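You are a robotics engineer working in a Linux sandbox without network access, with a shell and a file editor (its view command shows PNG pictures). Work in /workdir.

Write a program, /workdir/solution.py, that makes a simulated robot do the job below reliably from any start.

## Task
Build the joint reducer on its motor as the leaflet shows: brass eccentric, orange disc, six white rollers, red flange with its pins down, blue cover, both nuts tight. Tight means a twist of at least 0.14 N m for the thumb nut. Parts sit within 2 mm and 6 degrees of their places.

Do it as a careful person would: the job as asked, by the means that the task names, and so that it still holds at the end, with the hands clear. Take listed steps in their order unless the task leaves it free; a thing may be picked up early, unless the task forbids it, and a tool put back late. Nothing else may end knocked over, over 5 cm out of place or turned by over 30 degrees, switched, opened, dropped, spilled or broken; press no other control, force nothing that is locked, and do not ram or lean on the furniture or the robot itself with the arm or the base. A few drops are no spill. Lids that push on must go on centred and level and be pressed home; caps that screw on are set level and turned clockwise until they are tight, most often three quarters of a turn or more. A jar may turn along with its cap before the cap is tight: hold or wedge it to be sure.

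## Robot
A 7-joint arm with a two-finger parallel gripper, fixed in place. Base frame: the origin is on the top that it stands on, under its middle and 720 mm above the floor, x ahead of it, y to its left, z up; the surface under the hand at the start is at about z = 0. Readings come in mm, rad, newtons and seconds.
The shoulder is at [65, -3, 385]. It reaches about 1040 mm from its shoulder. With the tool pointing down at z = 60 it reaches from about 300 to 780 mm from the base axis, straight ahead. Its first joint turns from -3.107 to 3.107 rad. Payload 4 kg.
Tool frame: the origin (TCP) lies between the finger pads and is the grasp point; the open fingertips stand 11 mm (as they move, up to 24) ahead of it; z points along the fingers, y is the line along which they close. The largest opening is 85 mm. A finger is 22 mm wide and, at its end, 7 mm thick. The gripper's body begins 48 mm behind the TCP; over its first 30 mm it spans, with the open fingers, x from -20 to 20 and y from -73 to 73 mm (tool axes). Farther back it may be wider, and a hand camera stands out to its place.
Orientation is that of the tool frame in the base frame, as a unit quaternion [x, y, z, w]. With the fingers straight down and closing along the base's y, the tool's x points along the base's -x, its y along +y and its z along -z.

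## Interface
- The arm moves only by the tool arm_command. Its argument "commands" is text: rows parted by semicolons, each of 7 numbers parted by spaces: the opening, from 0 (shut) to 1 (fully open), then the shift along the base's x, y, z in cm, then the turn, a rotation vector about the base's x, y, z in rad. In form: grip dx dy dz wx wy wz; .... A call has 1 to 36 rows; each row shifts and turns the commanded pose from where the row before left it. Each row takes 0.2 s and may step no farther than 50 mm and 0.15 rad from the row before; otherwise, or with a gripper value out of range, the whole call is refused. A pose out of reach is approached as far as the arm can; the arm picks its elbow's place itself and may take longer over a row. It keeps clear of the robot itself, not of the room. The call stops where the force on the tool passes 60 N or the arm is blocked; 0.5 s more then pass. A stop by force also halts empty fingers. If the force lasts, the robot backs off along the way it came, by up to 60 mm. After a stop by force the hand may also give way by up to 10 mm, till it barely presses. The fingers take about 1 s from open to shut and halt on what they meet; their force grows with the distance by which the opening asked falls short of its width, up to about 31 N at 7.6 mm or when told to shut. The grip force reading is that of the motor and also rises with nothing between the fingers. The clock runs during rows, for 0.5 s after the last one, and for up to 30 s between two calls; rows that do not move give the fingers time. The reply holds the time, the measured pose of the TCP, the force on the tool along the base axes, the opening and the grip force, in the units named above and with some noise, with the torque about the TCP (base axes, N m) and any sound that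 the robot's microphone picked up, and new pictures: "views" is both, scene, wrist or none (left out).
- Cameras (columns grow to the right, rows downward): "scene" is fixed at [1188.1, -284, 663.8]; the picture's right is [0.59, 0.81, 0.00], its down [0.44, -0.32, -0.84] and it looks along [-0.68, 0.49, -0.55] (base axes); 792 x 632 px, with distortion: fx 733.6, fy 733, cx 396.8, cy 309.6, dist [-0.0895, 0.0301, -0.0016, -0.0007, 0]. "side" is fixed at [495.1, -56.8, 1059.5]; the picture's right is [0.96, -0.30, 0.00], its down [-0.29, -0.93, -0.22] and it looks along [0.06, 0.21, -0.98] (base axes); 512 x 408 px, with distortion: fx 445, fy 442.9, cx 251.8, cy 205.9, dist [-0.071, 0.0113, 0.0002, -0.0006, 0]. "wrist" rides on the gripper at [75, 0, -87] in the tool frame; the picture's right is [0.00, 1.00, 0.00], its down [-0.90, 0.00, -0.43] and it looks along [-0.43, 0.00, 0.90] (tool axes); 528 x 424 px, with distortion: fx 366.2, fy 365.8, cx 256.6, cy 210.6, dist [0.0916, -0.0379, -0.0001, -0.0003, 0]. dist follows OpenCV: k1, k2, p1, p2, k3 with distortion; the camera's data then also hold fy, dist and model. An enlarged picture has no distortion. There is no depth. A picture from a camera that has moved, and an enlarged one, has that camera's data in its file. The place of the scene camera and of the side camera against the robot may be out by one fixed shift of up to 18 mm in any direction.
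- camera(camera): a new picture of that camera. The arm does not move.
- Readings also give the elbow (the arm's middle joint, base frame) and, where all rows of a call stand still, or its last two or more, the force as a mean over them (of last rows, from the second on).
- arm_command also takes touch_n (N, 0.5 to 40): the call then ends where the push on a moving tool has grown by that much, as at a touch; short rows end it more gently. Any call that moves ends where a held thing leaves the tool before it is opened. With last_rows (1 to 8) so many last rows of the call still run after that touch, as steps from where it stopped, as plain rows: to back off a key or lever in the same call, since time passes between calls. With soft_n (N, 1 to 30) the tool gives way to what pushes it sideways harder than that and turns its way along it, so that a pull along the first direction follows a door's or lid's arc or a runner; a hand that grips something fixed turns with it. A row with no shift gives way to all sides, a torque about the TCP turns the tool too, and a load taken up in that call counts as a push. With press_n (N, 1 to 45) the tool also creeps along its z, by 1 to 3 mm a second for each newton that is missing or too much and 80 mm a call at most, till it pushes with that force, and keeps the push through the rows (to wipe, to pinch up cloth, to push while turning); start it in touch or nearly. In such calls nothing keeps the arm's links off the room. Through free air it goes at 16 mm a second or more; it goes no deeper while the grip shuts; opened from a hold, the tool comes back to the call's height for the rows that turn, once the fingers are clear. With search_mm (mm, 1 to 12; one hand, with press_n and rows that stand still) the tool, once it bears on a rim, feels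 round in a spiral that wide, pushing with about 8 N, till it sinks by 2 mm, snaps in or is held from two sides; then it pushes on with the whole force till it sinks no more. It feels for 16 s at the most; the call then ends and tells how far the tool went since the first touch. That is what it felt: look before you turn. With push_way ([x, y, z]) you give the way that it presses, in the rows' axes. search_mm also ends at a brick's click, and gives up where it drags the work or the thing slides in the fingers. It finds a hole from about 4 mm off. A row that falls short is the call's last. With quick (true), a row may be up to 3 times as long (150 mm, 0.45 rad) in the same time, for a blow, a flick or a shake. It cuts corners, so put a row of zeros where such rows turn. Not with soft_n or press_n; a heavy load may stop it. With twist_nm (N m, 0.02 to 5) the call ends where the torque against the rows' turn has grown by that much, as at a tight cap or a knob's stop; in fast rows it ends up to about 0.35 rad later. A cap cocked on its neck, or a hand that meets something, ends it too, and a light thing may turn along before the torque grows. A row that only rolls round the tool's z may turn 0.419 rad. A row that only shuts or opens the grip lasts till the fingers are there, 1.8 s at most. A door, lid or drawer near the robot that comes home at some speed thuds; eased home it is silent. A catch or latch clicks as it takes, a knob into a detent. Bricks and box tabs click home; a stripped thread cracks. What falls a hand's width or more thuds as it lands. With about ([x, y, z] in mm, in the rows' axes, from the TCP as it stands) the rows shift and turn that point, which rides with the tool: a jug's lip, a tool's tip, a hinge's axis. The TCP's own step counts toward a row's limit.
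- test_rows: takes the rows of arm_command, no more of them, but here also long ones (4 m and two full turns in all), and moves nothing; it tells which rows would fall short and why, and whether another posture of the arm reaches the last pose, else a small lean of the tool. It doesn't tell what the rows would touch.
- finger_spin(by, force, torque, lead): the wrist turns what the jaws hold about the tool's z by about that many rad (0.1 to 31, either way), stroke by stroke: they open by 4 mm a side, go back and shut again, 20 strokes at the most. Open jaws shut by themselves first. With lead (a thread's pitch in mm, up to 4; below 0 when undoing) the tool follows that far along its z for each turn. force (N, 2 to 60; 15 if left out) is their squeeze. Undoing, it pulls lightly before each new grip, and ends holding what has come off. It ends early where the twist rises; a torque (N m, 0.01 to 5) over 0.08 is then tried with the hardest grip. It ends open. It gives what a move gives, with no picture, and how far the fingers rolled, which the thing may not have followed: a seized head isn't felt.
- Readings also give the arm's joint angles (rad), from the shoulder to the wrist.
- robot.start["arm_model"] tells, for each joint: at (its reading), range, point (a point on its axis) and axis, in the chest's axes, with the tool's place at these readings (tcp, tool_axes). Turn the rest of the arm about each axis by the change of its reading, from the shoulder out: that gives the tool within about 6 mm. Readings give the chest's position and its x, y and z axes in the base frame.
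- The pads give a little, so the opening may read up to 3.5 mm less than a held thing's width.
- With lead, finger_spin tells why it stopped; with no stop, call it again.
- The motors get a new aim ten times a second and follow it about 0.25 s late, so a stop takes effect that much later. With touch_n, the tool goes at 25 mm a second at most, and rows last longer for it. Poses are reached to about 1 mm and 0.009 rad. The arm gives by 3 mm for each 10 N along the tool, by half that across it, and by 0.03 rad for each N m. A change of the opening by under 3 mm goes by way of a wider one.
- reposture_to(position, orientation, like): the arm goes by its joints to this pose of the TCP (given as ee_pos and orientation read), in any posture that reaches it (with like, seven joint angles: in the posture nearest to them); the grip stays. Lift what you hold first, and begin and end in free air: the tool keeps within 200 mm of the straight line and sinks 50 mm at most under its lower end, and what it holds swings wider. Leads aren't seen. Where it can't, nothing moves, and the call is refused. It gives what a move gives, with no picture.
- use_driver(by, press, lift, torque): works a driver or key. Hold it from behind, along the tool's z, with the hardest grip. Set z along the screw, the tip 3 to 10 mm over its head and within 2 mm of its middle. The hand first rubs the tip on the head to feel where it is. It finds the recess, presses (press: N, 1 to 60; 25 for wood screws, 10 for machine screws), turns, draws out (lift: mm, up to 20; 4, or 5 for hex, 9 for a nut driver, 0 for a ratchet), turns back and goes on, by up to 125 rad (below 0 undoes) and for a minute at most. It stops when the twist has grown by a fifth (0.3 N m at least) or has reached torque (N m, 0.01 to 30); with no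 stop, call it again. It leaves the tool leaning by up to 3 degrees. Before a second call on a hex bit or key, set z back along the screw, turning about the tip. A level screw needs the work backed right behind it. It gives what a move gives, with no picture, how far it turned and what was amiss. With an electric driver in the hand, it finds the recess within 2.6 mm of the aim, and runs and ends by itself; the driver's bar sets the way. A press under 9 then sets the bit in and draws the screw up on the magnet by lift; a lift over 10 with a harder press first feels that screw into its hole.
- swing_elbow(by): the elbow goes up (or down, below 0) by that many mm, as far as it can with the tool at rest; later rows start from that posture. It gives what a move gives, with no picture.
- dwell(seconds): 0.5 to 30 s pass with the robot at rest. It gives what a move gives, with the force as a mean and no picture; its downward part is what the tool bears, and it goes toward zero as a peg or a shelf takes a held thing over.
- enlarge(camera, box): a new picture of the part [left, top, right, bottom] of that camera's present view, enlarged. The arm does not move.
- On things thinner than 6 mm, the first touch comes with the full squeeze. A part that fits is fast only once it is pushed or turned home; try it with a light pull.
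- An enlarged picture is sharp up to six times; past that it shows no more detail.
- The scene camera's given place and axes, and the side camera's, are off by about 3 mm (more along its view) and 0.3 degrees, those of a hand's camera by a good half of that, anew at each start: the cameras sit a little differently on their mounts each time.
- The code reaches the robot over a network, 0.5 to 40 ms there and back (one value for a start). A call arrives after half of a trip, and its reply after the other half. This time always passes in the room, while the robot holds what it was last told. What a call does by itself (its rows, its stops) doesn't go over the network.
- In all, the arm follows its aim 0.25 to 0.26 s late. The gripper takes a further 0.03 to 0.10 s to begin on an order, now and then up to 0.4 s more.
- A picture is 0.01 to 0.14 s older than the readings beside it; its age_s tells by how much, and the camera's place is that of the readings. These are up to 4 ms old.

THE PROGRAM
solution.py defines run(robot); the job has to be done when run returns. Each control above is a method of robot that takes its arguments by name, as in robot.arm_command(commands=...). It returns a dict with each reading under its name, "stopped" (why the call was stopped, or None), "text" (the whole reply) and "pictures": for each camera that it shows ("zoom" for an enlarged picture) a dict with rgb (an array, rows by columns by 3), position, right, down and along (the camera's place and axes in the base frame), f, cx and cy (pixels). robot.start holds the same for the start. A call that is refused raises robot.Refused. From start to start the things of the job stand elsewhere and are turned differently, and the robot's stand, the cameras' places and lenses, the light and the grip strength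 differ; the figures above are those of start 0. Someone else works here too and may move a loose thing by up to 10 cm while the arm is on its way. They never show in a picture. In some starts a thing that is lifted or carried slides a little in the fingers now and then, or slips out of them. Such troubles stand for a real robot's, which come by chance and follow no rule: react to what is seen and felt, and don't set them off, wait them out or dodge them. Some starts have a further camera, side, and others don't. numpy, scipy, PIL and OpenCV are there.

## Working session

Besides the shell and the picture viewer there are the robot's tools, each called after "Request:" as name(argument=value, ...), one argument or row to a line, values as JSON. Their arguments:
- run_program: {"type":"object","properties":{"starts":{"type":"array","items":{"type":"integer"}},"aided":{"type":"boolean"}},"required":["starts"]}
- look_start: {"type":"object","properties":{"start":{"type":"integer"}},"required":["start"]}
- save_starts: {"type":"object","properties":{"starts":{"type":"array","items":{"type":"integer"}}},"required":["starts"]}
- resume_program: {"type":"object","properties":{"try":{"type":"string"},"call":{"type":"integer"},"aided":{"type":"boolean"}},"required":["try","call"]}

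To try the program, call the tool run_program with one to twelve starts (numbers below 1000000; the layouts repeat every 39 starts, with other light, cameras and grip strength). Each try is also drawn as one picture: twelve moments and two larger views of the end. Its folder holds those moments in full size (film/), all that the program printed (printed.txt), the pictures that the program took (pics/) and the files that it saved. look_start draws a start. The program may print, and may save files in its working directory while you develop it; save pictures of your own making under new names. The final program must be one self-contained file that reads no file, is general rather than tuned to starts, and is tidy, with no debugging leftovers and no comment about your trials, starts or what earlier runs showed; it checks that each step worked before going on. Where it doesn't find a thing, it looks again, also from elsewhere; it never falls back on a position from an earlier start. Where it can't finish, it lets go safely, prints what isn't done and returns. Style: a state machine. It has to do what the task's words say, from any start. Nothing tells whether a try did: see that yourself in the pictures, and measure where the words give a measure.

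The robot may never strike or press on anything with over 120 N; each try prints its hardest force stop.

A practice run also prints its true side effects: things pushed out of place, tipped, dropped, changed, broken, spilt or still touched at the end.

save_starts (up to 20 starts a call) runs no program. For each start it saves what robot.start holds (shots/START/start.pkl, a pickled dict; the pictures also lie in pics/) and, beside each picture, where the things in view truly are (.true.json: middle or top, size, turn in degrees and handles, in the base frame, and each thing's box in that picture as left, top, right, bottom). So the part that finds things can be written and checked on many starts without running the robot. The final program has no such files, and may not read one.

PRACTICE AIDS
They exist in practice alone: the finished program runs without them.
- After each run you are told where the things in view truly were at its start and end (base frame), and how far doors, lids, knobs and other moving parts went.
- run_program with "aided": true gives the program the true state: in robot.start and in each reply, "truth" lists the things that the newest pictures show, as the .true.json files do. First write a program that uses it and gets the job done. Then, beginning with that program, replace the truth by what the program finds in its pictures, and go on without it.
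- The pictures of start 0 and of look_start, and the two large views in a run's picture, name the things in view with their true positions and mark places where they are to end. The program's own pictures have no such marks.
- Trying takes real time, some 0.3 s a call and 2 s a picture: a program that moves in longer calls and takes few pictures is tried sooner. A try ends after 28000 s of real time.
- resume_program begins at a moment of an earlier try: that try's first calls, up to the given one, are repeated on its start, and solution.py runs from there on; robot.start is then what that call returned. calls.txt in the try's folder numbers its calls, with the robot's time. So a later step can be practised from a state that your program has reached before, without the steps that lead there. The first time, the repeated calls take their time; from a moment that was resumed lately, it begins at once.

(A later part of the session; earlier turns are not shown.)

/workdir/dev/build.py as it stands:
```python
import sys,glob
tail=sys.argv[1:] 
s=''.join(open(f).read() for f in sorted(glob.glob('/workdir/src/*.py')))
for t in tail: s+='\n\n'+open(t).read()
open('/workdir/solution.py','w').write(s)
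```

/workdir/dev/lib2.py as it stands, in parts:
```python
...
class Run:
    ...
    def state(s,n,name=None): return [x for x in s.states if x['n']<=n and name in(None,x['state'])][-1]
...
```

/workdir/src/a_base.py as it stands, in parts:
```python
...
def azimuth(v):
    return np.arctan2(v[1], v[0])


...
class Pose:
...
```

```bash
cd /workdir && grep -n -A14 '\[8\] choose' runs/029_start360/log.txt | cut -c1-170 | tail -22; grep -n -B8 -A3 '\[0\] verify' runs/029_start360/log.txt | cut -c1-170; cat dev/resume.py dev/x_resume.py dev/x_trim.py dev/x_mistrim.py
```

```text
112:273-273 [8] choose 0s 
113-   shaft 276 0.6 true 0.9
114-273-276 [8] check_eccentric 1s 
115:276-276 [8] choose 0s flan[ 573 -487   18]t0s87
116-   ident [281, 279] flan[ 573 -486   19]t0s78 d [0.2 0.3 0.7] err[ 0.9  0.6 -0.8] truetilt 0
117-276-282 [8] inspect 1s 
118-   pins 284 67 err 0.0
119-282-284 [8] read_pins 0s 
120-284-284 [8] plan 1s seat=True lean0 m1.75 w22 o31 h[ 0.   0.  30.3]
121-   held 292 [-0.   0.2 29.9] d [-0.1  0.2 -0.2] [0.1 0.2 0.5] s0.77 w21.9 err[ 0.8  0.4 -0. ] truetilt 0
122-284-293 [8] pick 0s 
123-   held 295 [-0.   0.2 29.9] d [ 0. -0.  0.] [-0.1 -0.5 -0.3] s0.72 w21.9 err[0.9 0.1 0.8] truetilt 0
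124-293-295 [8] carry 1s 
125-295-301 [8] insert 0s [ 0.1  0.1 -0.2]
126-   verify [-0.2 -0.2  0.6] yaw0.0 s0.72 [72, 52, 28, 20, 11, 1, 0, 0, 5, 2] err[0.6 0.7 0.6] truetilt 0
127-301-303 [9] verify 1s 
128-303-303 [9] choose 0s cove[ 882 -353    9]t0s85
129-   ident [306] cove[ 882 -354    9]t0s81 d [-0.  -0.2  0.1] err[1.1 0.4 0.4] truetilt 0
"""python3 dev/resume.py RUN N STATE [stop_done] : builds solution.py that restores the job as it was when STATE began at call N"""
import sys,pickle,base64,zlib,subprocess
run,n,name=sys.argv[1],int(sys.argv[2]),sys.argv[3]; stop=int(sys.argv[4]) if len(sys.argv)>4 else 99
recs,states,ground,tint,shoulder=pickle.load(open(f'/workdir/runs/{run}/views.pkl','rb'))
st=[s for s in states if s['n']==n and s['state']==name][-1]
s0=pickle.load(open(f'/workdir/shots/{int(run.split("start")[1])%39}/start.pkl','rb'))
blob=base64.b64encode(zlib.compress(pickle.dumps((st,ground.astype('float32'),tint,shoulder,recs[-1]['mount'],s0['arm_model'])))).decode()
open('/workdir/dev/x_resume.py','w').write(f'''
import base64,zlib
_init=Job.__init__
def init(self,robot):
    st,ground,tint,shoulder,mount,model=pickle.loads(zlib.decompress(base64.b64decode("{blob}")))
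    robot.start={{**robot.start,'pictures':robot.camera(camera='wrist')['pictures'],'arm_model':model}}
    _init(self,robot)
    SH={{s.name:s for s in (MOTOR,PEDESTAL,LEAFLET,PEG_BOARD,DISC_HOLDER,CLUTTER,ECCENTRIC,DISC,ROLLER,FLANGE,COVER,NUT)}}
    th=lambda d:d and Thing(SH[d[0]],Pose(d[1],d[2]),d[3]); b=self.bench
    b.fixtures,b.loose,b.fitted=([th(d) for d in st[k]] for k in('fix','loose','fitted')); b.tint=tint; b.ground=[(g[:3].astype(float),g[3]) for g in ground]
    self.arm.shoulder=shoulder; self.rig.mount_error=Pose(*mount); self.rig.floor=LOW_FLOOR; self.arm.opening=min(85,self.arm.width)
    self.motor=b.fixtures[1]; self.done=st['done']; self.surveys=1
    if st['part']: self.part=next((t for t in b.loose if np.allclose(t.pose.p,st['part'][1])),th(st['part']))
Job.__init__=init
Job.start=lambda self:self.{name}
_choose=Job.choose
Job.choose=lambda self:None if self.done>={stop} else _choose(self)
''')
subprocess.run(['python3','/workdir/dev/build.py','dev/hooks.py','dev/x_resume.py'],cwd='/workdir')

import base64,zlib
_init=Job.__init__
def init(self,robot):
    st,ground,tint,shoulder,mount,model=pickle.loads(zlib.decompress(base64.b64decode("eJzFnX98XFWZ/0Ma2iHEEEOMQ7dbxlq6s1BrRKoRkVw6VzLSXXbEHzu4uEx/pAxa2rEUN7iCgwQaZFwijhIx6riENbgR5ysBA5s1I0Y3QtSAEepa3VBrqUuBABGjxGVn5nPO5zz3WaHdP76vzeulr76595zz/Pic55577p2ZbN1n3rK/pvoXvSofzR2zI7/xwtyxl+/etLsrnzt20/ZLL9mRz9Vt3bmjK7+xNrdk26Xd+ffno9FcKNO1tat82vZ8rnXHFZdlrlx38Zadu7rWXXbF9t2Xbtq1a9OV+VzDxbu6tuzccfnuXVds2Z3/dLm/6pn53LIdW3HKp/Mba67Lx47ZnN+TvyAf3XjMxiXX5dPH547duvvKTFelSe229vwNvTi6JHfMWfnzzz//vBfLf9X/21izO7/5hli45iX+8uXD6fr0KyqjpE/gGBuXXJ9Pv/qGWBxnzXW8VPujPV4Zp7NjDri7HMdjL9u5e+eu/B8Z+7rqyOFvv/prH4sXr/TmW25/7T+3vqN0tBbf9HzTT6778sHxhRPufOqeLx0ct+0Md9jj/2uLl23v2rRte9ful7H57LXffPzJd2W9ubkdT37i+C3eUUfZe3jpmdcc7Oj+zs93Pzp+kNE0PG6PH43N6VBu6eVbNm3ftKusjnRLUB/p8P9URyy05rm+A6c1HurIX18+q+xq+g0v7eKn16z49dT1ae+Naxf3/zR19VG7uPGHZ1/w9XL4Ey88lvnkl50r7wSP2+NH5WJHekMs5C/UPVHoPkirc8dlui6JbN65adfWl0nRl9/ztjvW/HiX94t9z975JxddcNT2Tz9+4e/P+frBjletWnjXM59ydhoet8eP3v5zN3zjq5848z+d/cdvvfTyLZH0zu1bu15uYrzqe8Odx7/lam/yd9f/05N+uoSeZ886kgd/1fihqfm9T47/5JK7X33NiY9yAhjuSJjjL2X7i9W/p4UHzx4Xv/7ENdRNV+7Y7Tt3Xt6F+nfslp0fflk/SptvPnfJD6/zHnr6sluPfXRH6f7bvvSL8y99jXckP/6++6bnv7z96Y7fLl7440tOm6S9hjvs8aPPxD8c/OHIM/0iE0u3bd+045KulzH+5E8+dOHrPnOVt/mGvfNTJ23wnrq461+ePO+MIxp/XP6s9xU7nuw4Prby14nnf0rjDXfY40dv/K9u/9dL75lyk7d8LSrL6GVMf+1vnnvno5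86s3T74w/8zVves6n0+s2fPe3GJ956RNN/sPnE345s/8n4uhNuPuWZJYfGt4x99LcnnbW/46LWz3/y1jdOdfzFTcd9/6mHZju23fS+n3Vu/M+OjTe/8PXUO58cH5j+jzfde9tPO8459/R/ftN9140705cs/vs7ftv8lDN9yY4rXq68HlzdfNePT/6w13LB73O7Oi7zbrz7+X889XVrj2j542++ulAsK/eE1M+f+dBD1zC4hsft8aMP+unnjsx9KyyCvnTXzu3bX1bun5p94op3XHyNd1HzfW/4zUWne6fcsvMvd7/hlCMavyd+zi+vrXu648R3X3fxY90/omIMd9jjR2/8M88ef/iOO0W5L7201d9a/PIvf/Tpbu8zzz49P/N+37v1Q+FstGv1Ea3ufPDB1Hf+8FTHivcc96uB/c5qwx32+NFb3VT8+Vtf3Hp0Vl//wUtG2zr+3lvStvF1v7vrb72Lr7r9qdcNH9nqJ1pPHHmhLISJp+9886rPpGi14Q57/Oit/uDtH+28o/XorJ79Raw4MH65d/67Pj70rn/tKt2QODG7Mnpkhdz1zoff9oeyVeH0s53P3vw+Wm24wx4/eqsTZ9344wvfKaz++ktb/ePWN59+4lWbvUuGLvtG7sqUd9XjH7/25L868qQ89JZvffOpslWHPv/D+flChlYb7rDHj97qvVtO/uezj3vsqGJ97Q3XJC7fuMMLp9/wtLdsS+kDb7767t+//cixvvmrH/1dT/3THccNf/rBz53kdG24wx4/eqtrnz+47sW/OTqF7H5tfPfPvnup9/4Tjvm3i3Zs8h69oDUUf9ORrb7Ru+3nq8o14pRYx13/frWzejW4wx4/equ/ueWG7/d/+eBRWT35lvz731rb5T2z5K77P/Dznd4VK97xuWtWHnk27n3twx8/99MPj7947ud/tOn4X3f845/d8oVXfemx8d4/ff137rtvZvzRZfd++Olf/XL8F5/8dVPsoYPj2z/wwfavTR8ef6Sj5+09nV8Yv+OWpL/2ez+TS671f/7UsWeKJeOyLduv2L37Zev2iveXhq4+6/3eWcVnvv+5FZd6Nhr/V3dOHzjnmJqalzb3zHe++1t/9fBWr/c3d7740492/V+b21VeS11ajvBWLAqP69qypWvH7l2XvtwC5Tfbf7vt5qkrvfxjv40fWjB3ftl3HVEv/7/u/NJf/F/a6v2f2dqVq8ts2nUEm2t+ctZnBg5f7d11+zdnX3/zVthc86Yj2nzL79ftuPr+Jzq2FNf96G2P/AdtM9xhjx+NzZiPXzrpHaVVt/3azsdcXbpr+9b8+bm63Tt3bn8ZhXz8c8+++pP/cqV3ytVP/vabD8VLX/r9945JX7b5iB782WknP3zVyMGO2vUv/turcgfHE5cuX/S/1jN++FMnXv+pGw+O3zKx8LaPFA+O3/yGF/q2feSL4//4rsbX/Nc7ch2PP/TWx+8+NNDx3cFDzzz3wtPVJez1+Sv+x1B/eU/Dxrrrcdd9xsvfdd+wIfVgJRxRv6am9zuVf918+4MbampOJV/81VKZ15Kfq7u7zOvILa/6apnbyO/Z+sUyn04+59pPl3l5mXuqfOe//6LMK8gf/NmTZV5J3vXCYpkj5KVvrY3V1Kwi//DgQvn4atV+Dbnt3P0b4A/4+A2PGn96hH9ryfBvHRn+tZHh3+lk+HcGGf41lDlb5fd9e1uZG8m1L2bL3ET+1z+5qczN5MP5L5S5hfz2dw2XuZV8+bn/UuYw+f7ND5h4ggtf+qmJJ/iO5w+ZeIKP3bJg4gn++7klJp5ZEd/VZMR3DRnxjZIR31PJiO9aMuK7joz4tpER39PJiO8ZZMS3zq9sOxl/zylbSS7bXz4eIpd9K3M9OXrLmSYf4M/f8V6TD/AHRi43+QC/baTX5AP8ygduMfkAf+z4r5h8gD972T0mH+B7D33X5AN8xd/9xOQDPPWqX5l82PGfM/noNvqoMfkA3/OdZSYf3SI/a8jIT5SM/JxKRn7WkpGfdWTkp42M/JxORn7OICM/byK7/GTs+SY/GaP/g+cgPxmj9xNMfjJG32tNfjImv+eZ/GSMftMmPxmT72tNfjJivrWQTzvtNpMf8PD+b5j8gKPv/rbJT8boZdrkB3x55y9MfsDfPOuwyQ/4xszvNyA/4J3b60x+MiJfa8jIV5SMfJ1KRr7WkpGvdWTkq42MfJ1ORr7OkPEv82R5zLTxr6bMU4JLJj9pMZ9CZMynevJpp73W5Af8X7dvMPlJG3s3m/ykRX1rJqO+tZBR31rJqG9hcvSW+0x+wGMfmTT5SZv5+4jJT1rMpwgZ82kVeffZx5j8pM38Dpn8pEW+omTk61Qy8rWWjHytE/7vN/lJi3ydTka+ziAjX8PlMVImH8UyFwUXyj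wiuK/Mo4Ir8R0TnCpzSbBX5gnBEaMHy1YPlq0eJIf84Pn1frC/BjLqayMZ9bWJjPraTEZ9bSF/9pnPGj2AH79v0OghJebvcjdedf6uEPZMGz2AsZ6IkJGvVWSsJ1aTx5YvNXoAP9z7CqOHlNDHqWToYy0Z+linxmsjQx+nk6GPM8jQR77cZ7LKrz+ros9+cvnepvzvAfLm3rny+QXySTfPlnmQfP4XKvEYIju9gafutXoDnzdl9Qbet9/qLSnm8xgZ871ERj2YIKNeTJJRT6bI7vqdtPXK6A2M60U9GdeLBjKuF42+6+88ozfbfpvRm7S/RfR3k9FbUtSjsOh/2OgNjPXWCjHeA0ZvYKy3ImSst1aRsd5a7Yt4GL2BJ+853ugtKfR3Khn6W0uG/taRob82MvR3uu/yVdFfptwmIdp3k9F/lozxe9z5LSeW/91LXnwkXP53TnEfed/+phj0DP7TOavnhMmH1TP4vpOfNXpOCHsHyd27HjZ6Thi93W/0nBD1oUjG9X+EjPXBKBnrhzEy1hclMvQ0QYbeJsnQ4xQZep0mOz3b/h4werbjLzF6BqOeNpJRT5vIqKfNZNTTFjLqaSsZ69UwGevV5WSsV1eQsV5dScZ6NULG9XWVGP85o2cwrq9rhD0ho2fw3vYmo2epr7Vk6G8dGfpsI0Pfp5Oh7/byOfEqo755ZNTTOBn1NkGGvpJk9JciY7w0GfZkyLC3mwx/su786nzpIWN+9JIvv2a5mT9xk69Xm/kDvnrxlWb+gJ8/qd7MH2nPALlUmjfzJy7yNUhGPofIyPcwGXookqGXEWHfLWb+xIXexsjQY4kMvU6QoedJMvQ+JbiyvpgWbNcfcTGf6smYbw1kzMdGMuZrExnzuZmM+d5CRj1oJaNehMmoJ8vJqDcryFiPrPSd/dNm/oCxHllFht5Wk7EeWUPGeiRK/sr99nog9bWWDP2tI0Ofbe78ql4qc9Izx/dU4kM2/pJxPxch434vSjb7IWTMv3Yy5p9HxvyLkzH/EmTEI0nG/EuRYX9a2L/MzEdP+N/tzq/GJ0vG/OshX3Z+q5mP8vwcGfWqT/WfV+P3K/sGyLjeF8hYDwySsV4YImM9MUzGeqNIxnpkhIz1yigZ65kxMtY7JRHvzWY+grFemyRjvTZFxvVpWtpn5p/kBj94fqMf7K/JD47X7AftafGD9rb6QX/CftDf5X4wHiv8YLxW+sF4RvxgvFf5wXys9oP5WiP9MfMPjPXZqeRzrrXzT+pnHRl6aSNDL5U1drvlDbjnazf1olIPS+Tn6tZvQA0Bdx38i/K/Z8mI3xz5U09eWf53ZU1l+6/M7xAZ87uJjPkdJmN+R2Ju/LvNfG8X87uNjPndTsb89mLOvv1mvreL+Z0gY34nyZg/KWH/MjPf20U8M+78ary7yZ99ptXMd3B8X7OZ7+1GTyeY+d4u8pkjY73SR0b9zSv7+pX9A8q/gvJ/UMVnSMVvWMW3SMb1ZYSM68+oyucYGdevEhnXtwkyrn+TZFwfp2R8zHwH4/o6I/Vg5r/Va8nMf8s1Zv5LPTeRcf1vJmN90ELG+qHVd/noNfMfjPXHcjLWJyvIWL+sJGN9EyFj/bOKjPXRajLWT2v8YL6jZKy/TiVjfbaWjOvLOte+qs/KnkybiF+WjPj2kVEPCmTEryjarzf1oU3Ug2ky6sEsGfVgTvS/x9SHNqGfEBn1oImMehCOCftNfWgTeo2Szf4xGXpvjzn79pv60CbmS5yM+ZQgI/7JmIiPqQ9toh6k3fnVeGfIx/yoxdQHMK7nWfLfPnO8qQ823iFTH8DYz82RcX/TR8Z6LU/G9aNf+Teg/C+o+Ayq+A2p+A6r+BdVfkaE/QVTH8DYTxsjYz6VyJhvE2TMx0ky5uuU6D9i6gMY1/sZslsfSL03kKH3RjLqTRMZ9ajZd/2dZ+oDGPWs1XfjX2vqg9TzcjLq5Qoy6ulKMvYPImTsL6zyg/laTcb+xBoy9i+iZOxvnErG/sdasqsPkit7tFERrxQZ8cqSUR/6yMhHQbRfb+pFVNSHEhn1YZqM+jAr+t9j6kVUxLPqo6gPITL01xQT9pt6ERX6jZCh7yjZPM+IOfv2m3oRFfPHI6M+xMmoD4mYiI+pF1FRH1Lu/Gp9SMecf7ZegG/d2WjqBThy23GmXoCvPeVYUy+iIv+9ZDwPypGxP9Kn/MmTsf7sV/4PqPgUVPwGVXyHVPyHVX6KKn8jsWB+R4W/N5h6Yf2z9w/WH1svrD63mXoRFfN1ioz5PE3GfJ8R7Sv63ivtN/XC9veAqRdRUW+ayLi/aCbj/qLFd/HcbOqF9CdMxv72cjL2v1eQsT++0g/GO0LG/voqMvbfV5OxP7+GjP37KBn7+6eScX1a6+xbb+sFePDBlTHM+Y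iIl0dGPFNk1IssGW37RPv1pn5ERL0oks3+Phn1Ylr0v8fUj4jQ0xwZeqv4HBF6DMWE/aZ+RER8w2ToPULGfIjGnH37Tf2IiPnVTka98MioF/GYiI+pHxFRL5LufKzfFKfV+Rky8tlNvmv9ElM/wFgv9JDvO7Oy3uwl4/lyjoz1aR8Z+0d5Mu5n+8lY3w6o+BVUfAdV/IdUfoZjwfwVY8H8joj47TH1Q+pjjIz6UCK7/cCIqBeTZMzfKTLWH9Nk6HdGcOV+Y69gez8iudEPnt/kB/trFuyZ+mE5ZeqHZVs/LNv6YdnWD8u2ftAeUz8s2/ph2dYPy7Z+0H5TPyzb+mHZ1g/LlblU8Tks6kWEjHrhkVEvUmScmxXt15v6ERb1okBGvSiSoYeS6H+PqR9hoadZMvQ2R4YeKz7TflM/wkLPTWToPUxGvYjEnH37Tf0Ii3rRRka9aCejXngxER9TP8Ji/ifc+dX6kIw5/2z9kOenVX8ZNV53zMXvdxtQP2w+5kz9YP5M/QDjfZUcGe9H9In206Z+hM38e8DUDzDulwdUfAsq/oOxYH6GYsH8DceC+S0Kf/eY+iH1MSrys9nUD6mvEhn1YILsnseB3f6l1O+04hky1hN7ZTxM/bDn2/ph2dYP2V+zYFs/LNv6YdnWD8u2fli29cOyrR+0x9QPmc9Vgm39kHpZI+039cOyrR+Wbf2wXJlLlRg0ifpRjYGoHxEy6odHxrEUGfnKkpHPPjKuBwUyrhdFMd42U0+ahH6mxfh2PdIk9DdHduuRJqHfUEz4Z+pJk9B/mOzWI02ivkTJbj3SJOpLO9mtR5rEfI+TsX5IkHE/klScUuenVX8ZNV63sidLPumSX5p6AsZ6opeM9W2OjPev+sh43pUnY/+9n4z9uAEy7r8LKv6DsWB+hmLB/A3HgvktkpH/ERH/zaaeNIn6MSbyu97UE6nPCTLuTybJ7n0Ve759Pil5RvFeMubHPqkvU1+s3u39jRyviezub8Du/kb620p29zdgd38Ddvc3YHd/I/UeIbv7G6MX3t+A3f0N2N3fSH2eSjb7b5VnuiIeJTLiVYlhSMQzotgjI14pMvKXFefb+52QqD8FMupPkez2S0IivtNkt18SEnqcI7v9kpDQc4js9kvov6kvIRl/stsvCYl60xZz9tn9kpCY317M2VtZP8TJuB9JkLG/kVScUuenVX8ZNV63sier7O2JufhOmfoCfsX53zH1xebjPlNfQqJe5GMuf8OmvoCx/z9Axn5fQcV/MBbMz1AsmL/hWDC/ReHPZlNfpD5GRf7Wm/oi9VYS/S8z9UXqe5KM+T8l2pfM+0OSZxTvVe33Ka7sv8r51eAHx28ku/1XOT+afdef3X8Fu/1XO//s/quM73I/mI8VfjCfK8lu/xXs9l+lnlaT3f5ryNQ7W2/Abv8VjP3XmkpNEfHIkhHPkuJKjZEcUeyREe8U2e3X1oj61EdGvAuiP/t8x9pnn+/UCL1Nk93znRqh1zmye75TI/IRIrvnOzWiHoVjbnz7fKdG1KMo2T3fqRHzu52M9YRHhm1xMvY/EmTspyYVp9T5adVfRo3XrezJKnt7lD+9ZKxPcuS6V37N1B8w3j/Ok/H+QT8ZzyMHVLwLZFx/B8nIzxAZ+Rsmm/tnMvI/IvKz3tQfqZ8x0f8yU3+kHidkfk29kDyruPK+leR6P9hfgx8cr9EP2tNEds97we55L9g97wW7570yvsvJ7nmvzN9KsnveC3bPe8HueS/YPe8Fu+e9YDzvrczvuftdPLJkzP8+MuJTILv3O8Du/Q7bn32/A+ze7wC79zvA7v0O2799vwPs3u8Au/c7wO79Dvpj5jfYvd9h7Zky8xuM+wMvJvw18xuM/cwEGfU5qTilzk+r/jJqvG5lT1bZ26P86VX+5mIu/gUzv8F4Ppon432jfjL0OEDG9a4g/Mma+S3zMxQL5m84FsxvUdi73sxvqY9Rkd9lZn5LfZWkv2b+Sq68Ty855Afb1/vB/hv84PiNftC+Jj9of7Pob5uZzzIerX4wnmGye38L7N7fArv3tzi/zHyWelhFdu9vgd37WzZf9v0t61/1/Z7KHBPxKZARnyLZ1FOy2U8S7deb+Tor4jNHRv4rmp8V+gjFXP/2/ctZMX/DZPf+5azQc5SM+tdGxnq6nYz7N4+M/cE4Gc8bEmQ8v0wqTqnz06q/jBqvW9mTVfb2KH96lb85FY8+Mp5P5snQWz8Z15MBMtarhVgwH4Mxl8+Uma8yf8OxYH6L4vyIma9SH6Nk6GdMtK/o64DiWj/IdWT3eRjZX8gPjlfvB+1p8IP2NvpBf5r8oP/NZOixxQ/Gt5WM+hgmYz20nOzefwa795+tffb9Z7B7/xns3n8Gu/efbfvK3KnMz2kRryLZ1E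My4jNNRnxmRfv1Zn5Oi/hUxpgW8QmREZ+mmOt/j5mf00KfkZgbr2DmJxjryTYy7m/bydhP88jYr4+TsV5JkPE+QVKMN2fmpzw/rfrLqPG6lT1ZZW+P8qdX+ZtT8ehT8crHXH62mflp7XmvmZ/TRu/nmfkJxv7WoBjfM/NT5m84FsxvUdizzMxPqY9R0b6in0OKFxQviv6r94O+s/cBM39l/3Vk3O8tJeN+L+QH7a33g/40kKHHRrL7PK2Mb7MfjH+LH8xPqx/MX9gP5ne5H8z/CjL0sdJ3+XrEzF+pr1Vk3I+vJrv9QKnPynwtifiWyObzUmTkb5aMeM2J9uvNfC2JeIXIJl5kxCtMRn2LkFHfomTUtzYy6ls7GfXNizn7ps18BeN6mCDjepkk4341RcZ6Jq36y6jxupU9WWVvj/KnV/mbU/HoU/HKq3j2u/Gr928DZLN/Ssb+9GAsmK8hxcOxYH6LsWD+R2IuvxV9HFY8J/qrzMd5MubjgupvUZxf3cvxLWN+1pIxP+v8oL1L/aC/IT8Yj3o/GK8GPxjPRj8Y7ybf+b/HzN+SmK8tZKx/Wslmf4aM9dNyMtZXK8hYf60kQ48Rspu/1l67v2b0Wd3fXyPiUZ2LlZyJfEyTEe9ZMvI7RzZ7ZzHXfr2Zr0URv6aY62+bma9grO8iZNxPRMm4n2gj436inYz65pFR3+Jk1LcE2X0eEIz9pJSwd8rM16KIf0aN163sySp7e5Q/vcrfnIpHn4pXXsWzPxaM94Do/wQzX4tC/4Pi/BozXyUPx4L5LYrx7HyUPK/OXyBDD4vKvsp8LIr6Ueu7eK0189HG80wzH4tmvp9n5qPN33vNfJTxaiBj/jX6zp49Zj4WxfxrJmP+tZAx/1p94a+Zj2DsPyz3XX6mzHwEo76vVBwhu/0pMPa/V5Mxnyv/K4h4z5IR7zky4l1dM4t4h8jm88RkxC9Mxv1ThIz9jygZ15c2Mq4/7WRcnzw3XvX6FRf2TJv5VhDzK0nGfm2KjPim3fjV+pchYz3TrezJkrF/2KP86VX+5lQ8+lS88iqe/bFgvAdiwXwUyLg+DYr2levXkOLhWDC/84oXVP+LZMzvynwqiPlT67vxzzPzSfq31Hf9bTPzScajnox61EDGeqKRbPYbyZg/zWTMnxZf+GPmk8xvmIz8Lxf2PmLmk9TPSuGf3R8CY/93FRnPl1ar8Srzp0/Ed45snj/HLJv1O9l8npiM+IZjrv02M3/6RPyior+bzPwB43rQLvofNvMHjP2wuBjvATN/+kS8kmT4l4oJ/8z86RP5yJBxf9BNxvzOKnt7yNj/7CVjfyWn4tGn4pVX8eyPBeM9EAvmY0H6a/Rux19i9A52148+k+8NRu9grMeW+sF8hMioB/V+0N8GPxiPRj8YryY/GM9mPxjvFj+Yj1Y/mK8wGfV9Odl9vxHY7adIPUScfdV6uIqM+lvRc1bEr6LnrIhfiGye15BR78Jk1IsIGfUhSkb82siot+1kPK/xyLA3TsZ8TZARryQZ8UyREe80GfUmQ0Y96iajXmXJyH+P8qeXDL3kyNBTHxl6y6t49seC8V4Q8S0Z/Vq29yMy/rWCPaNfyymjX8tWv5b7jH7BqCcNZFwPG8m4Xjb5wXw0+8H4t5Ch11Yy1jdhMta/y8luPyEr9LiSjPoWIUMfq3wX39uMflOiHlSfGVXZ7IeSzfsLZNSbMBn1KEJGvYqSUc/ayNBPOxn2eGT4EycjXomYsNfoNyX0miJDr2k1XoaM9Wk3GevXrPB/m9FvSszPXuVvjgw99QmOGP1arjH6tVwy+pW8qM6v6Ff2V+sHx6sTbPVr2erXstWv5YLRr+Wi0W9K6KuJDP01k6HPFrLTr8xXmOzup1NifqwgY/6sJGN+RciodxV9emL+h8jmfT4y6keYjPoSIaP+RMmoV21kvE/QTsb7fB4Z7/PFydBjggw9JsnQY4oMPabJ0GOGDD12K3uzZNyf9pBxPeklY37mVDz6yE6flq0+LVt9Sl5U51f0KfurFWz1adnq07LVp2WrT8tWn5atPmmP0aflaaNPT+ixhezWBzJfYT+Yr+Vq/BVkrE9WkrF+iZBxfa5+/krEKyS4xujTcsTo07Jn9Gk5ZfRp2erTstVnRNjrCbb6jAj/EmToMUmGHlNk6DFNhh4zZOixmww9ZsnYL+lR/vaScT3Jkc37WypeecX9Kr4LZLd+lf1V9BkR+q8lu/Wr9Gcp2a1fI6Ie1JNRDxrIqAeNZPN5GTL02KyOt/guXvZ+TeYr7AfztdwP5msFGeuvlcr+6vtpSo+WrR4tWz1atnq0bPVo2erRstWjZavHGuFPnAx/EmT4kyRDfyky9JcmI18ZMvTXTYb+ssq/HtH/MqNHMNY7ObJ530jFL6+4X/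G8GN/eX8n+F8luPwHs9hPs+HY/AYz11FIy1lMhMuJXT8Z6qoGM9VQjGffrTWTosZns7q9k/lrJ5n0nNf5yMvK3goz8rSRjfVV9vvRtF7+QYKtPy1aflq0+LVt9Wrb6tGz1adnqEwx/4mT4kyDDnyQZ/qTI0GOaDD1myNBjt/InK/pfZvQJhl56RXs+nxE8r85fUP0tqvGqz2eqjPVCLRnr2zoy7teWknF9C5GxHqsn4/6igYz1XiPZ1UPab/QGdvtXMh+tfjAfYT+Yj+V+MB8r/GA+VvrBfFTvz5XeLFu9ZUW8woKt3ixbvVm2erNs9ZYV/nhk+BMnw58EGf4kyfAnRYY/aTL0lVH2d4v+lxm9ZYVeekR7+zxQ8pw6f171t6DGW1T2VO+/hb21vutvm9EbGNerpWSsr0Jk3A/Uk3F/20DGfk2jL+w3essKfTX7wXy0+MF8tPrBfIT9YD6W+8F8rFD+Va+3Sl+Web1V+rLM663Sl2Veb5W+aoT9Hhn2x8mwP0GG/Uky7E+Rkb+0sjcj+l9mr7dCH1nR3r7/IfmwOn9O9TevxltQ9iwqe6vXT+FPLRn+1pGxPlpKxno+RMb9Zz0Z18sG341/t71+Cj01kd1+vMxHCxn5aFX2hZX9y8nwb4UY376PYf+oL/tn9VXj4hcWTH2ZP+rL/FFf5o/6qnH2e2TYHyfD/gQZ9ifJsD+l7EuL/pdZfVX/oI9u0b6inyHFwyoeRXX8gOJDqv/Davw5Zd+8sn9B+beo/K/qUcSnloz41ZGhj6Vk81k5MvZH6snQXwMZ+mskm8+bqP6b1fgtyr5WMuwPk+HfcjE+9XcO/gv1Z5j6O8fFLyyY+jNM/Rmm/s5x9raTYa9Hhr1xMuxNkGFvUtmTEv0vs/qrMvSQEe2pL8FFdf6IOj6r+IA6/5Aa/7Cyb07ZP6/8W1D+L6r4VPUn4ldLhh7qyNDLUrL5fLbvxr/b6k8cb1DtG1X/TWr8Zj9oXwvZfZ5W+hcW46+3+hPxqa7flP4sc/2m9GeZ6zelP8tcvwl728mw1yPD3jgZ9ibU+Emy+b4PMvSQFu2tviSPqPNH1fF9imfV+QfU+IeUfYeV/XPKv3nl/4KKz6Lof4/RX1booZbsfq8mK/S01Bf2G/3J4/WqfYPqv9EPjt/kB+1r9oP2t/hB/1r9oP9hPxif6v2p0ptl3p8qvVnm/anSm2Xen5p8bTN6Kwn7PDLsi6vxEmTkNyn6q34/lWhv9SR5VJ0/po7vVbxPnT+rxj+g7Duk7D+s/JsjIz/zZORvQfS/x+itJPJfvZ8V+qglQz91vrDf6E0eD6n29X6w/wY/OH6jH7SvyQ/a3+wH/Wvxg/63+sH4hP1g/KrX1w1BvVnm9XVDUG+WeX3dENQbGPfzbWTc77eTsR/gqf7jZNiXICP/SbLTk+QxdX6JjP21CeXvpOIpxdOKZ1R/e9V4+5T9s8q/A8Le9UavYOTvMNl8PpCM/M+L/vfY6/MGp59Fsvk+FN8y9Ffru/HvttdncXypH2wf8oP91/vB8Rv8oH2NZPd+u/SvWYy/3uhVxqdV9L/M6FXGt/q8Q+nVstVrRPQXFmz1atnqFYz9zjYy9kPbydgv9cjYT42TYV+C7PQouaTOn1D2TyqeUjyteIbsvu9I2rdPxWNW2LPe6DEi8nOIjPwdJpvPo5OR/3ky9LFAhn4Wyeb7vnwRD6NHebzOD7Zf6gf7D/nB8ev9oH0NftD+Rj/oX5Mf9L/ZD8anRfS/zOhR5qv6PFjM/xBZPA+usngeXGXxPFjYF1Xcps5vV/15ary4sqdEht4myO77KTzh3xS5ht+nJXlGjb+XjPmwj4x6PktGvA8o/w6Rka/Dwp49Rl+eyPc8GXpYIEMvi9Jfoy95vNYPtq/zg/0v9YPjh/ygffV+0P4GP+hfo+/Gt5+nlfFr9oPxbvGD+Wj1g/mqvh8juPp+jDg/RBbvx4h8hMni/Zgqi/djjH0pozfLntFbStjvCa4xerNcMvqS9k4qe6fI5vN7qv8ZMvSzV9m/j4z1w6zof5vRV0rk65AYb4/RV0rke44MPcyToZcF6Y/RlzxefT9GtK/1g/3X+cHxl/pB+0Jk6Kme7D5vYse3n/eU8Wryg/Fs9oPxbvGD+ai+LyjqQ/V+VtSPELnGvS8o8hEmi/cFqyzeF1R6smz1JPv3BFs9Wbbrsaywf4rsfn8rK/Q/Q4b+98acv1Y/WaH/WTL2/w+QsV97iIx8Hiab768kQw/z0l6jH3l8UbWv3q+K/mvJbr8uK/SylGw+v0qGXup9N779vKGMd6Pof5nRj4xnsx+M9+wG85028v1pcX71/WkR/xBZvD8t4h+OufZ8f9rYlzX6sWz1Y9nqp0/44wm2+rFs1+92/AeMXvqE3mfI7noGxv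V2H9l8Hw/Z6QWM9zMOifELRi99Iv9zMRFPoxd5fIHs1kt9Qh/V96GFPmrJ7nmDtHcp2Xx+0nfjrzd6kfFsEP3b73uR+W4S7e3nwwpKLwVx/hxZfF5FjBcii8+rVFl8XqXK4vMqIv5RslsvFUT+2sluvVQQ+Y+T3fdzWfvs/Z7lGqMXaf9ewZ7Ri+WU0YtlqxfLVi+WrV4sF41eCkIf82S3/ikIfSzGXLztflhB6KPWD8arjgx9LPVdPtcbvUh/6/1gPhv8YL4bRXv7+d+i0ktRnD9LFp8nFONVP08o7SGLzxOa/vh5QqGPCBnvq0TJ7v6uaPJv7+/A7v4O7O7vpP2JWNC/qZiz3+rHstWP9G+vYKsfy1Y/lq1+LFv9WLb6KQq9zJHd+qYo9LIQc/G3+1tFoZfq5/eEXmr9YPzr/GB+lvpB/0J+ML/1fjB+DX4wftXPjyv9lMT502Tx+XEx3pxoz8+PC3tDZPH5ceFvmCw+P15l9/k4sNvPArv9LLDbz5L2xWNB+xOxoH/JWND/KbK7fpWMnu31C+yuX2B3/ZL+zpLd9Qvsrl9gvF94mOzWOyWhn3nhj91/kvFcVONX90tFPmr9YL7q/GC8lvrBeIX8YLzq/WC8qt8XIuZfSXCN+fe06H+WLL4vRNhX/b4QYX+ILL4vxOTjWqOfaRHfSMyNZ69X8ngb2e2/y/G9WNC+eCxof4Ls9t9tf3b/3ba392OSp9T502S3nga79fS00aNdT4PdelrG4wAZejlEhp4Oq+Nzwh+7nyTjvaDysajiVf3+DhGvWj8Yrzo/GK+lftD/kB+MT9FoROrJstXTrOh/VrBn9GQ5ZfQ0K/wJkVFPmsiIZ5gMfyOxYH9RdbxNtW9Xxz2ye344K+KViAX9SZLd88NZEa+0aG/3lyRPqvOnVH/TarwZsrv/B6O+7lPxmiWjPh8g4/3AQ2R3/2bHt/tLMh/zKl4LKl6LKl4VvUn7a/2gf3V+0P+lfjA+RaMRqS/LVl9zov9ZwVZflq2+5sx424y+5kT8msjufgzs9iNl/1F1vE21b1f9e2T3fsSciF+C7N6PkP6lyO79COuPfT/Ctrf755In1PmTqr8pNd60smdG2btXxXMfGfV7loz3BQ+QXb2z49v9pzmhtzkVr3k1/oKyb1HZX9Gf9K/WD/pf5wfjUzQakXrjO11Gb5at3ixbvVm2egO79RXY3c+B3X4kGOuVSCw4XlQdb1Pt21X/nho/Thbvg4njSbJ4H0yMnyaL98FiLp7doj2fLwouqfMnVH+TarwpZc+0sndG+bOXDP3sI2O9OkuG/g6I8fcYPcr2h1X/c2r8eWXfgrJ/UflXfb4o/K/1awLxKW5w7wxa/fEdQqO/kOh/VrDVX0jYV+k7JOwLxYLtm8hYz4TJWD9HYsHxo+p4m2rfrvr31PjxWNC+BNm97yqPp1T7tOo/Q3bvu4ZEfLOivX3+LXlMnV9S/U2o8SaVPVPK3mnlzwwZetor+t9j9BkSepxVxw+o9odU/4fV+HPKvnll/4Lyb1H5X9GnjE9xg3tn1eqR77AaPTaJ/mcFWz2CUY8qepTnh8hmv5UMe8Jk3N9FYkF7oup4m2rfrvr31PjxWNC+BBnX6yTZvd/fJOKdJrv3+2X/3Wr8rLKvR7S37/9IHlXnj6n+Smq8CWXPpLJ3SvkzTYa+ZkT/e4xem4Q+96njs6r9AdX/ITX+YWXfnLJ/Xvm3oPxfVPEpbnDvUFt98p1qo8+w6H9WsNUnGNfPij7Bbr8+LMZvImP8NsXt6nxP9RePBcdLkLFeTJJxf5Iiu88vhUU8M2J8+/kl6W+W7D6/JO3rVfYXFY+o80dVf2NqvJKyZ0LZO6n8mSKb3y8S/e8xegwL/e1Vx/ep9rOq/wNq/EPKvsPK/jnl37zyf0HHy1wjpf4sW/1FRP+ziufIWM9V39epsnveGDH6eMDoS7Knzo/Hgv0lyLg/SZJdPYuI+KXV8QzZfX4zIuKXjQX96SG7z29GRPxyor19f1tyUZ0/ovobVeONKXtKyt4J5c+k8ndK9L/H6C8i9Dajju9V7fep/mfV+AeUfYeU/YeVf3PK/3kdnw3uMyFWb5at3iTPKp4jm89fx4LHQ7Fg/+2KPXV+XLDdb7PsGb1ZThm9Wc4avUVFPDNk9/n1qIhnluw+vy7H7yUjnjmy+X150d5+XkXysDq/qPobUeONKnvGlL0l5c+E8ndS9L/H6DEq9Detjs+o9ntV//vU+LPKvgPK/kPKv8PK/zkVn4r+2pT+wGb/XR2fVTynzq/or02MF4oFz29X7Am2+msT/iQEW/1ZtvqzbPXXJuKbIbvv92gT8c2S3fd7tIn49ip7cqL/Snz7lL/5WDAe/crfAcUFxYOq/ZDqf1iNX1T2jSj7R5V/Y8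r/korPhIrfJBn6nVLHp1X7GdX/XjX+PmXfrLL/gPLvkPL/sGhv9dsuuKI/ySGyu95K9sjuegt211uwu962C/9SZOyPpcl4vpQhu+8/ahfxyqr+esiIV6/wZ73RX7uIVx8Z69G88qdfnF+ZXwOKC4oHVfsh1f+wGr+o7BtR9o8q/8aU/yUVnwky9Dapjk+p9tOq/xk1/l5l3z5l/6zo336eol3o7dAf0ZMn9NNEdvcPktvJ7v7BE/GMk939g+3f3j+A3f2DZ/JzrdGbJ+KVUdxNRvyyZMSvh4z49ZIRvxzZ/J6psjdPxnzpJyO+A4oLigdV+yHV/7Aav6jsG1H2jyr/xpT/JRWfCXV8UrWfUv1Pq/FnRL7XG71J//aJ/u3nIaQeDii9VPQVN+1LRl9xcX6Y7PZP5PlRdbxNtW8nu/2TuLA3Tnb7J3Hhb5Ls6l9cxCst+rfX37jSo+SsOr9H9dcr7N9m9Ah232dr/T3P6BGMet0v/POMHiUXFA+q9kOq/2E1flHZN6LsH1X+jSn/S+r4hGo/qeI9pfIxTXbPc2Q+96p871N6mBXtrf4SSn+WK9eHMNntJ8vjUcVtittVe4/s6mFC2J8gu+dnCeF/iuz2UxIifhkynhd0k933wSZEPnrU+b1k9/3lYDyP7SOjPueVPf3Cn5TRn+SC4kHVfkj1P6zGLyr7RpT9o8q/MbKrhzJeE2r8SRXvKZWPaZWvGdH/MqO/hNDbPtHe6i1p5pe9niaFPsJk83vc6vxozH3nQcnUO8nt6nxP9Rcnu/eTksKfJNk9P0uKeKRFf9uM3pIiH91kPC/Nkt335SeFHnvV+Tkynvf3ifhca/Qmx+sX9meN3iQXFA+q9kOq/2E1flHZN0KGvkZFPG29Swp9lcju/lnGc1LFe0rlY1rla0blc69oz8+PKL2lxPlNisPqfE9xXJ2fILv3kVLC3hQZ19M0GdePDBnzuZuMeGfJ7vvewfj+lF4y9JRT5/eRkZ88Gfcn/cLePqMXyQXFg6r9kOp/WI1fVMdHRLz2GL2khD7GyO7+NCX0MSHyYZ+HyHhPqXxMq3zNqHzObrDfieLe9we7/Yy0aB8iu8+7yfPjsWB/CdU+Scb1LkXGejct+jvP6AOM+t8txr/W6CMt4ttDxvfR9Yr+h40+wPj+sD51fp6M9yH7yXjfdkBxQfGgaj9Exvtvw8reIhl6GCG79VNa6GGM7PbjbLzt8wlrj32+a/u378PIfEyrfFXynREcIrt6kTH9l0x+MyL/SbL5/XYy7m/SZKwvM2S3PwpGPc6SMd96yIhvLxnfh5kj4/vg+sju98bl+f3Cn6LJr+QCGe9XD5KRzyGym/8Zkc8iGfkcUf6Okt3+lI2/3f+39tjnobZ/+36JzM/UH8lft+CmmPuOI5s/yUnBNSZ/3WL8tGDP5M9yyuTPss2fZZs/yzZ/lm3+aI/JX7fRy/0mf2B8v18/Gd8fPUDG9xkV1HiDZPd78d0iX8Nk93vx3SJfI2S3v2Pja/fLZbxKon/7/kW3yNfkH8lPVnCC7OZXVs2vrJpfWTW/smp+ZdX8yqr5lVXzK6vmV1bEv4+MvfI8Gb9v0E/G/Bsg4/pdIGP9N0jG+n2I7H5PW/pTJLv9EBs/u/9r7bPP17IiHyWye39Lxr9yPetR+egR5yfJ7noGdtezHpM/ez0Du+tZj8mnvZ71CH32kN31rEfEM0fG/Ogj4/cm8mR8X2G/sG/Y5AOM9VNB+HOTyUeP0MuQ8H+byUePiH9RxMvuh/aI+I+S3fN2Gc+Sindl/dmr8tErzk+Q3fqzV4yXIrv1J9itP8Fu/Ql260+wW3+CsX7oJbvfmwfj++v7xPj3mXz0ivz1q/4G1HgFZc+gsndI+TOs/C2qeIyoeI2qeI6peFfuJ3OC28nufjIn2sfJ7n4yJ8ZPiv7s/WRO6Cct+rP3kzmhv26yu5/MCf32kKHvXjL0nyO79QEY14s8GfWpX/U/QMb8LJAxfwfJmN9DIl52/8zat9bkx/pzgsmPjOfoH4l/n4p/nxnfPr/pE/FOkN3+UZ+Id4rs9o/Abv8I7PaPwOL3hES8esjQd68Y/24TfzDWU33C3oKJv+y/n4x8D5AxHwpk93vt0p8hMq6Hw2RcL4sqfiMqvpV454199nmtZfu81rKNt2X7vNayfV6bF/FNk91+cV7oq1u0L5h454Vee8iIby8Z8c2RsV7tU/3nychvPxnxHCCj3hTI0Peg8m9I+T+s4lNU8RtR8a3Eu1/Fu1+cHxds490vxksKtvG2bJ9PWrbPJ/tFfLrJiF+WjPj2qOO9qn2O7H7fvF/kN09G/vvJqHcDZNTzAhn1Y5Ds9uel/8MqPkUVvxEV30q8B1S8B8T5ccE23gNivKRgG2/LNt6WbbwtF0y8LR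dNvAdEfHvIiG8v2f1e9YCIbx/Z/V412O1Hg1H/Bsi4XhbIqM+DZPd8TsZjWHFRxW9ExbcS74LJp63fYPH5dDFeguyevxeEPymye/4Ods/fwVjPd5Odvgsivj1kxLeXjPjmyO73hqU9ebL7veGCmT/rTbwLIl4FMq5/gyoeQ+L8GhNvyUXFI4Ltfvignb8m/oNmvtnn0YNi/DjZPY8eFPMvSXbPoweNvfZ59KCIX4aM9Xs3GfHOqvN7yIh3LxnxzpER7z6y+/1Y66/9/dhBEe8B0f8yE38Zj0Hhr33/xrYvmfdvJBcVj6j2lfgPCW4nu+dfQ8K+ONk9fwW799fBuB6lyFgPpMlYP2fIrr4PiXhnye7565CIdy/Z/X7ckIh3Hxnxzit/+kX/y0z8h0S8C6K9fT9ecjRmv3ParceHRft2MvTrkaHfOBn6TYj220w8wagfKdHfTSaeYKx/M2S3PhkW8cuS3fsVwyJ+vWT3foX1b72J57CIX170v8zEU/o/oOIzpjgSs9/R7eJZFO3byOi/new+71MUeoyToccEGXpMkqHHFBnr2TTZ1Qc7vn0/qijilyW796OKIn69wj/7fpS0v0/5l1f+96v4VJ7/jKj4jYjzo2T010bGeO2i/XoTvxFhb1z0t83Eb0ToL0mG/lJk9/tldny7Xh4R8eomu/cb5fg9yr5eZX9O+den/M+r+FTiNWrml30fBYz6FiWj/zYyxm8nu8//jwr742T3ewpgrNeTZPd7WqMiPmnVPqP671bjZ5V9Pcr+XtG/fR95VMSnT7S3+5ljKl5j4vwIGfUrSkb9aiO7zx+PCfs9svt9gDHhf4Lsfu9JHk+p9mnVf4bsPi9g/bGfFxgT8ekR/dvPC0h/cyoelf35kopXSZwfJqO/CLmGn58Foz61kcX3k1QZ9ckjY70SJ6NeJcR4e0y8SiI+KbL4/SERn4zwh78/JOzNKn96lL+9Kh6V+EyI+dVEdu9HTIj+I2SMHxXtzzPxmVDxmVB6AmN9Fycjfgmy+70c2T5FdvtZ0p6Msreb7D5PNyHi0SPa23hMiuNNZBePSTGfImSnl0k1vyaFftrJuN/wyIhfnOyuf5PC/yTZ7S9NCv/Typ4M2X3eVfqXFe2t/1OmvX0/a0roI0x29WVKxCdKRnzaRH/2+gV23x82JeIVJ7v1qR3f3h9MCX9Tqv802X3eXNrbLdrbejktOEJ27/9Mi/Zt5Bq+bzYt/PfI7n5nWtiXIMPfpDqeIrvva5DjZ5S9FftmBLeR3f3wjPDHI7v95Blhf4IM+5Nk930lsn1ajV/pf6/gOBnjJ8ju+Y7klGpfOX+f4GSA87vzm9P16VdsrLkunz5hT/6CfHTjMRtry9CSq912Rv6GXvy3Jenw+eeff96L5b/q/22sKTe8IRaaPub4s/tuT579x/tZUoZX3xALI5rne7d+rvJ3b8e2yl9jt/fyrV7z8J3J50d/Mf7/Xl8/d/JD3x9/7S37mq95cr7jJVptXHJ9tV38kWPet/XFF5/umP/+XyfXz5w7/r0P7rnmH1afMV780Qcvatt7bsf+m298YbF8vPjE27dsee+FHVuvTLdd2XxGR+LBj7wQ/+sLx+8Z+MrWP5SPV8a5Pn9VPpqr3bQ7//58tLPj3tu7PnbP567r7Hjs5qb2iy6Z7Rzf/75zv3D5hqc6O57/zQ+Ov+fJSzo7frz97vU1N/+gs+O5Z2rf9NZTMp3ekuy/nTmWz3Tljt21acclXZWuKr2VQjv9T/15b1+nZ/7RVf2vx9zyvRcevvyRTs/8o+ulz+348n/c2/75C2o6vbqzn/7byYbdL3Nuqea9J70y/odCp2f+8RLnlq3M7Lx0x25rpXc+stdppmxNZyl1XCWNt3bhsGf+66veWP3jeTjc9RdT5b8fdI4frCZ9W6e3LSMOfyiGRt66qjRu7fQ+fGP1v+DwRz5sGm2+1py36xox9sfONoc/8E/mH5mt1eHM4bMwtveBO0znf30vWnfl6jZ1X3q59ZGu8R8dc8KJ8XsLf3bBu1Nf7ex4+tH6t2VuezTo4/jsF/8kdGvtFZ3jX733NxfeNX1V5/gTG7/3lae/8A0cfuyyi34//NNDnR2/3vCd7z/14AudHQ+f/OyBf/jELhx+/DWv+7s33PTdzvFffvHaA6fcebCzYyb9sxuHP/QKHD7wjc/8+rHiJzo7Dl3S/qdXjcc7x5e/af8TK2Kvw2EDnR38h7W8K7f08u2Xbu2qenkD/rpyS3ZvyeT/eHRKnchBV+643Tt3br94U3cXIzQ+ZwPzxjtObXvP6ZuCZvC/2tHVYWsczR2nlVfszq/7b22sBwY=")))
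    robot.start={**robot.start,'pictures':robot.camera(camera='wrist')['pictures'],'arm_model':model}
    _init(self,robot)
    SH={s.name:s for s in (MOTOR,PEDESTAL,LEAFLET,PEG_BOARD,DISC_HOLDER,CLUTTER,ECCENTRIC,DISC,ROLLER,FLANGE,COVER,NUT)}
    th=lambda d:d and Thing(SH[d[0]],Pose(d[1],d[2]),d[3]); b=self.bench
    b.fixtures,b.loose,b.fitted=([th(d) for d in st[k]] for k in('fix','loose','fitted')); b.tint=tint; b.ground=[(g[:3].astype(float),g[3]) for g in ground]
    self.arm.shoulder=shoulder; self.rig.mount_error=Pose(*mount); self.rig.floor=LOW_FLOOR; self.arm.opening=min(85,self.arm.width)
    self.motor=b.fixtures[1]; self.done=st['done']; self.surveys=1
    if st['part']: self.part=next((t for t in b.loose if np.allclose(t.pose.p,st['part'][1])),th(st['part']))
Job.__init__=init
Job.start=lambda self:self.align
_choose=Job.choose
Job.choose=lambda self:None if self.done>=2 else _choose(self)
TRIM=[2,3]
_choose=Job.choose
def choose(self):
    if self.done<2: return _choose(self)
    def ty():
        T={t['name']:t['yaw'] for t in G['robot'].truth}; my=np.degrees(self.motor.pose.yaw)
        return wrap(T.get('brass eccentric',np.nan)+180-my,360),wrap(T.get('lobed disc',np.nan)+180-my,72)
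    self.check_eccentric(); k=0
    for rep in range(2):
        for TRIM[0],TRIM[1] in product((2,4,7),(1.5,2.5,3.5)):
            a=ty(); self.trims=0; want=-7 if a[0]>0 else 7; self.twist=-np.radians(want); self.trim(); self.check_eccentric(); b=ty()
            log('TRIM',*TRIM,want,round(b[0]-a[0],1),'disc',round(b[1]-a[1],1),'meas',round(np.degrees(self.twist)-b[0],1))
    return self.park
choose.__name__='choose'; Job.choose=choose
_honest=eccentric_turn
def eccentric_turn(e,v,o):
    y=_honest(e,v,o)
    if y is not None and not G.get('mis'):
        G['mis']=1; return y+np.radians(11)*(1 if int(abs(e.pose.p[0]))%2 else -1)
    return y
```

```bash
cd /workdir/dev && rm -f x_resume.py && cat > t_x.py <<'EOF'
from lib2 import *
R=Run(sys.argv[1]); name=sys.argv[2]; a,b=int(sys.argv[3]),int(sys.argv[4])
for r in R.recs:
    if a<=r['n']<=b:
        T=[t for t in r['truth'] if name in t['name']]; tool=Pose(*r['tool'])
        print(r['n'],R.state(r['n']-1)['state'],'tool yaw %.1f'%np.degrees(azimuth(tool.R[:,0])),[(t['centre'],t['yaw'],t['tilt']) for t in T])
EOF
OMP_NUM_THREADS=1 python3 t_x.py 029_start360 flange 278 305; OMP_NUM_THREADS=1 python3 t_x.py 029_start360 ecc 40 72; grep -n -B10 '\[0\] verify' ../runs/029_start360/log.txt | cut -c1-150
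```

```text
279 inspect tool yaw 71.3 [([572.0, -487.0, 20.0], -113.0, 0)]
281 inspect tool yaw 28.3 [([572.0, -487.0, 20.0], -113.0, 0)]
282 inspect tool yaw 28.3 [([572.0, -487.0, 20.0], -113.0, 0)]
284 read_pins tool yaw 71.3 [([572.0, -487.0, 20.0], -113.0, 0)]
287 pick tool yaw 67.2 [([572.0, -487.0, 20.0], -113.0, 0)]
292 pick tool yaw 67.2 [([573.0, -487.0, 20.0], -113.0, 0)]
295 carry tool yaw -80.2 [([553.0, -190.0, 129.0], 94.0, 0)]
303 verify tool yaw -80.7 [([552.0, -191.0, 95.0], 94.0, 0)]
40 survey tool yaw -39.7 [([550.0, -49.0, 6.0], 103.0, 0)]
41 survey tool yaw -39.8 [([550.0, -49.0, 6.0], 103.0, 0)]
42 survey tool yaw -39.8 [([550.0, -49.0, 6.0], 103.0, 0)]
44 inspect tool yaw -34.3 [([550.0, -49.0, 6.0], 103.0, 0)]
46 inspect tool yaw -77.1 [([550.0, -49.0, 6.0], 103.0, 0)]
47 inspect tool yaw -77.1 [([550.0, -49.0, 6.0], 103.0, 0)]
50 pick tool yaw 56.2 [([550.0, -49.0, 6.0], 103.0, 0)]
55 pick tool yaw 55.6 [([550.0, -49.0, 6.0], 103.0, 0)]
58 carry tool yaw -104.0 [([553.0, -191.0, 122.0], -56.0, 0)]
68 verify tool yaw -102.7 [([553.0, -193.0, 78.0], -54.0, 0)]
71 inspect tool yaw -122.7 [([553.0, -193.0, 78.0], -54.0, 0)]
```

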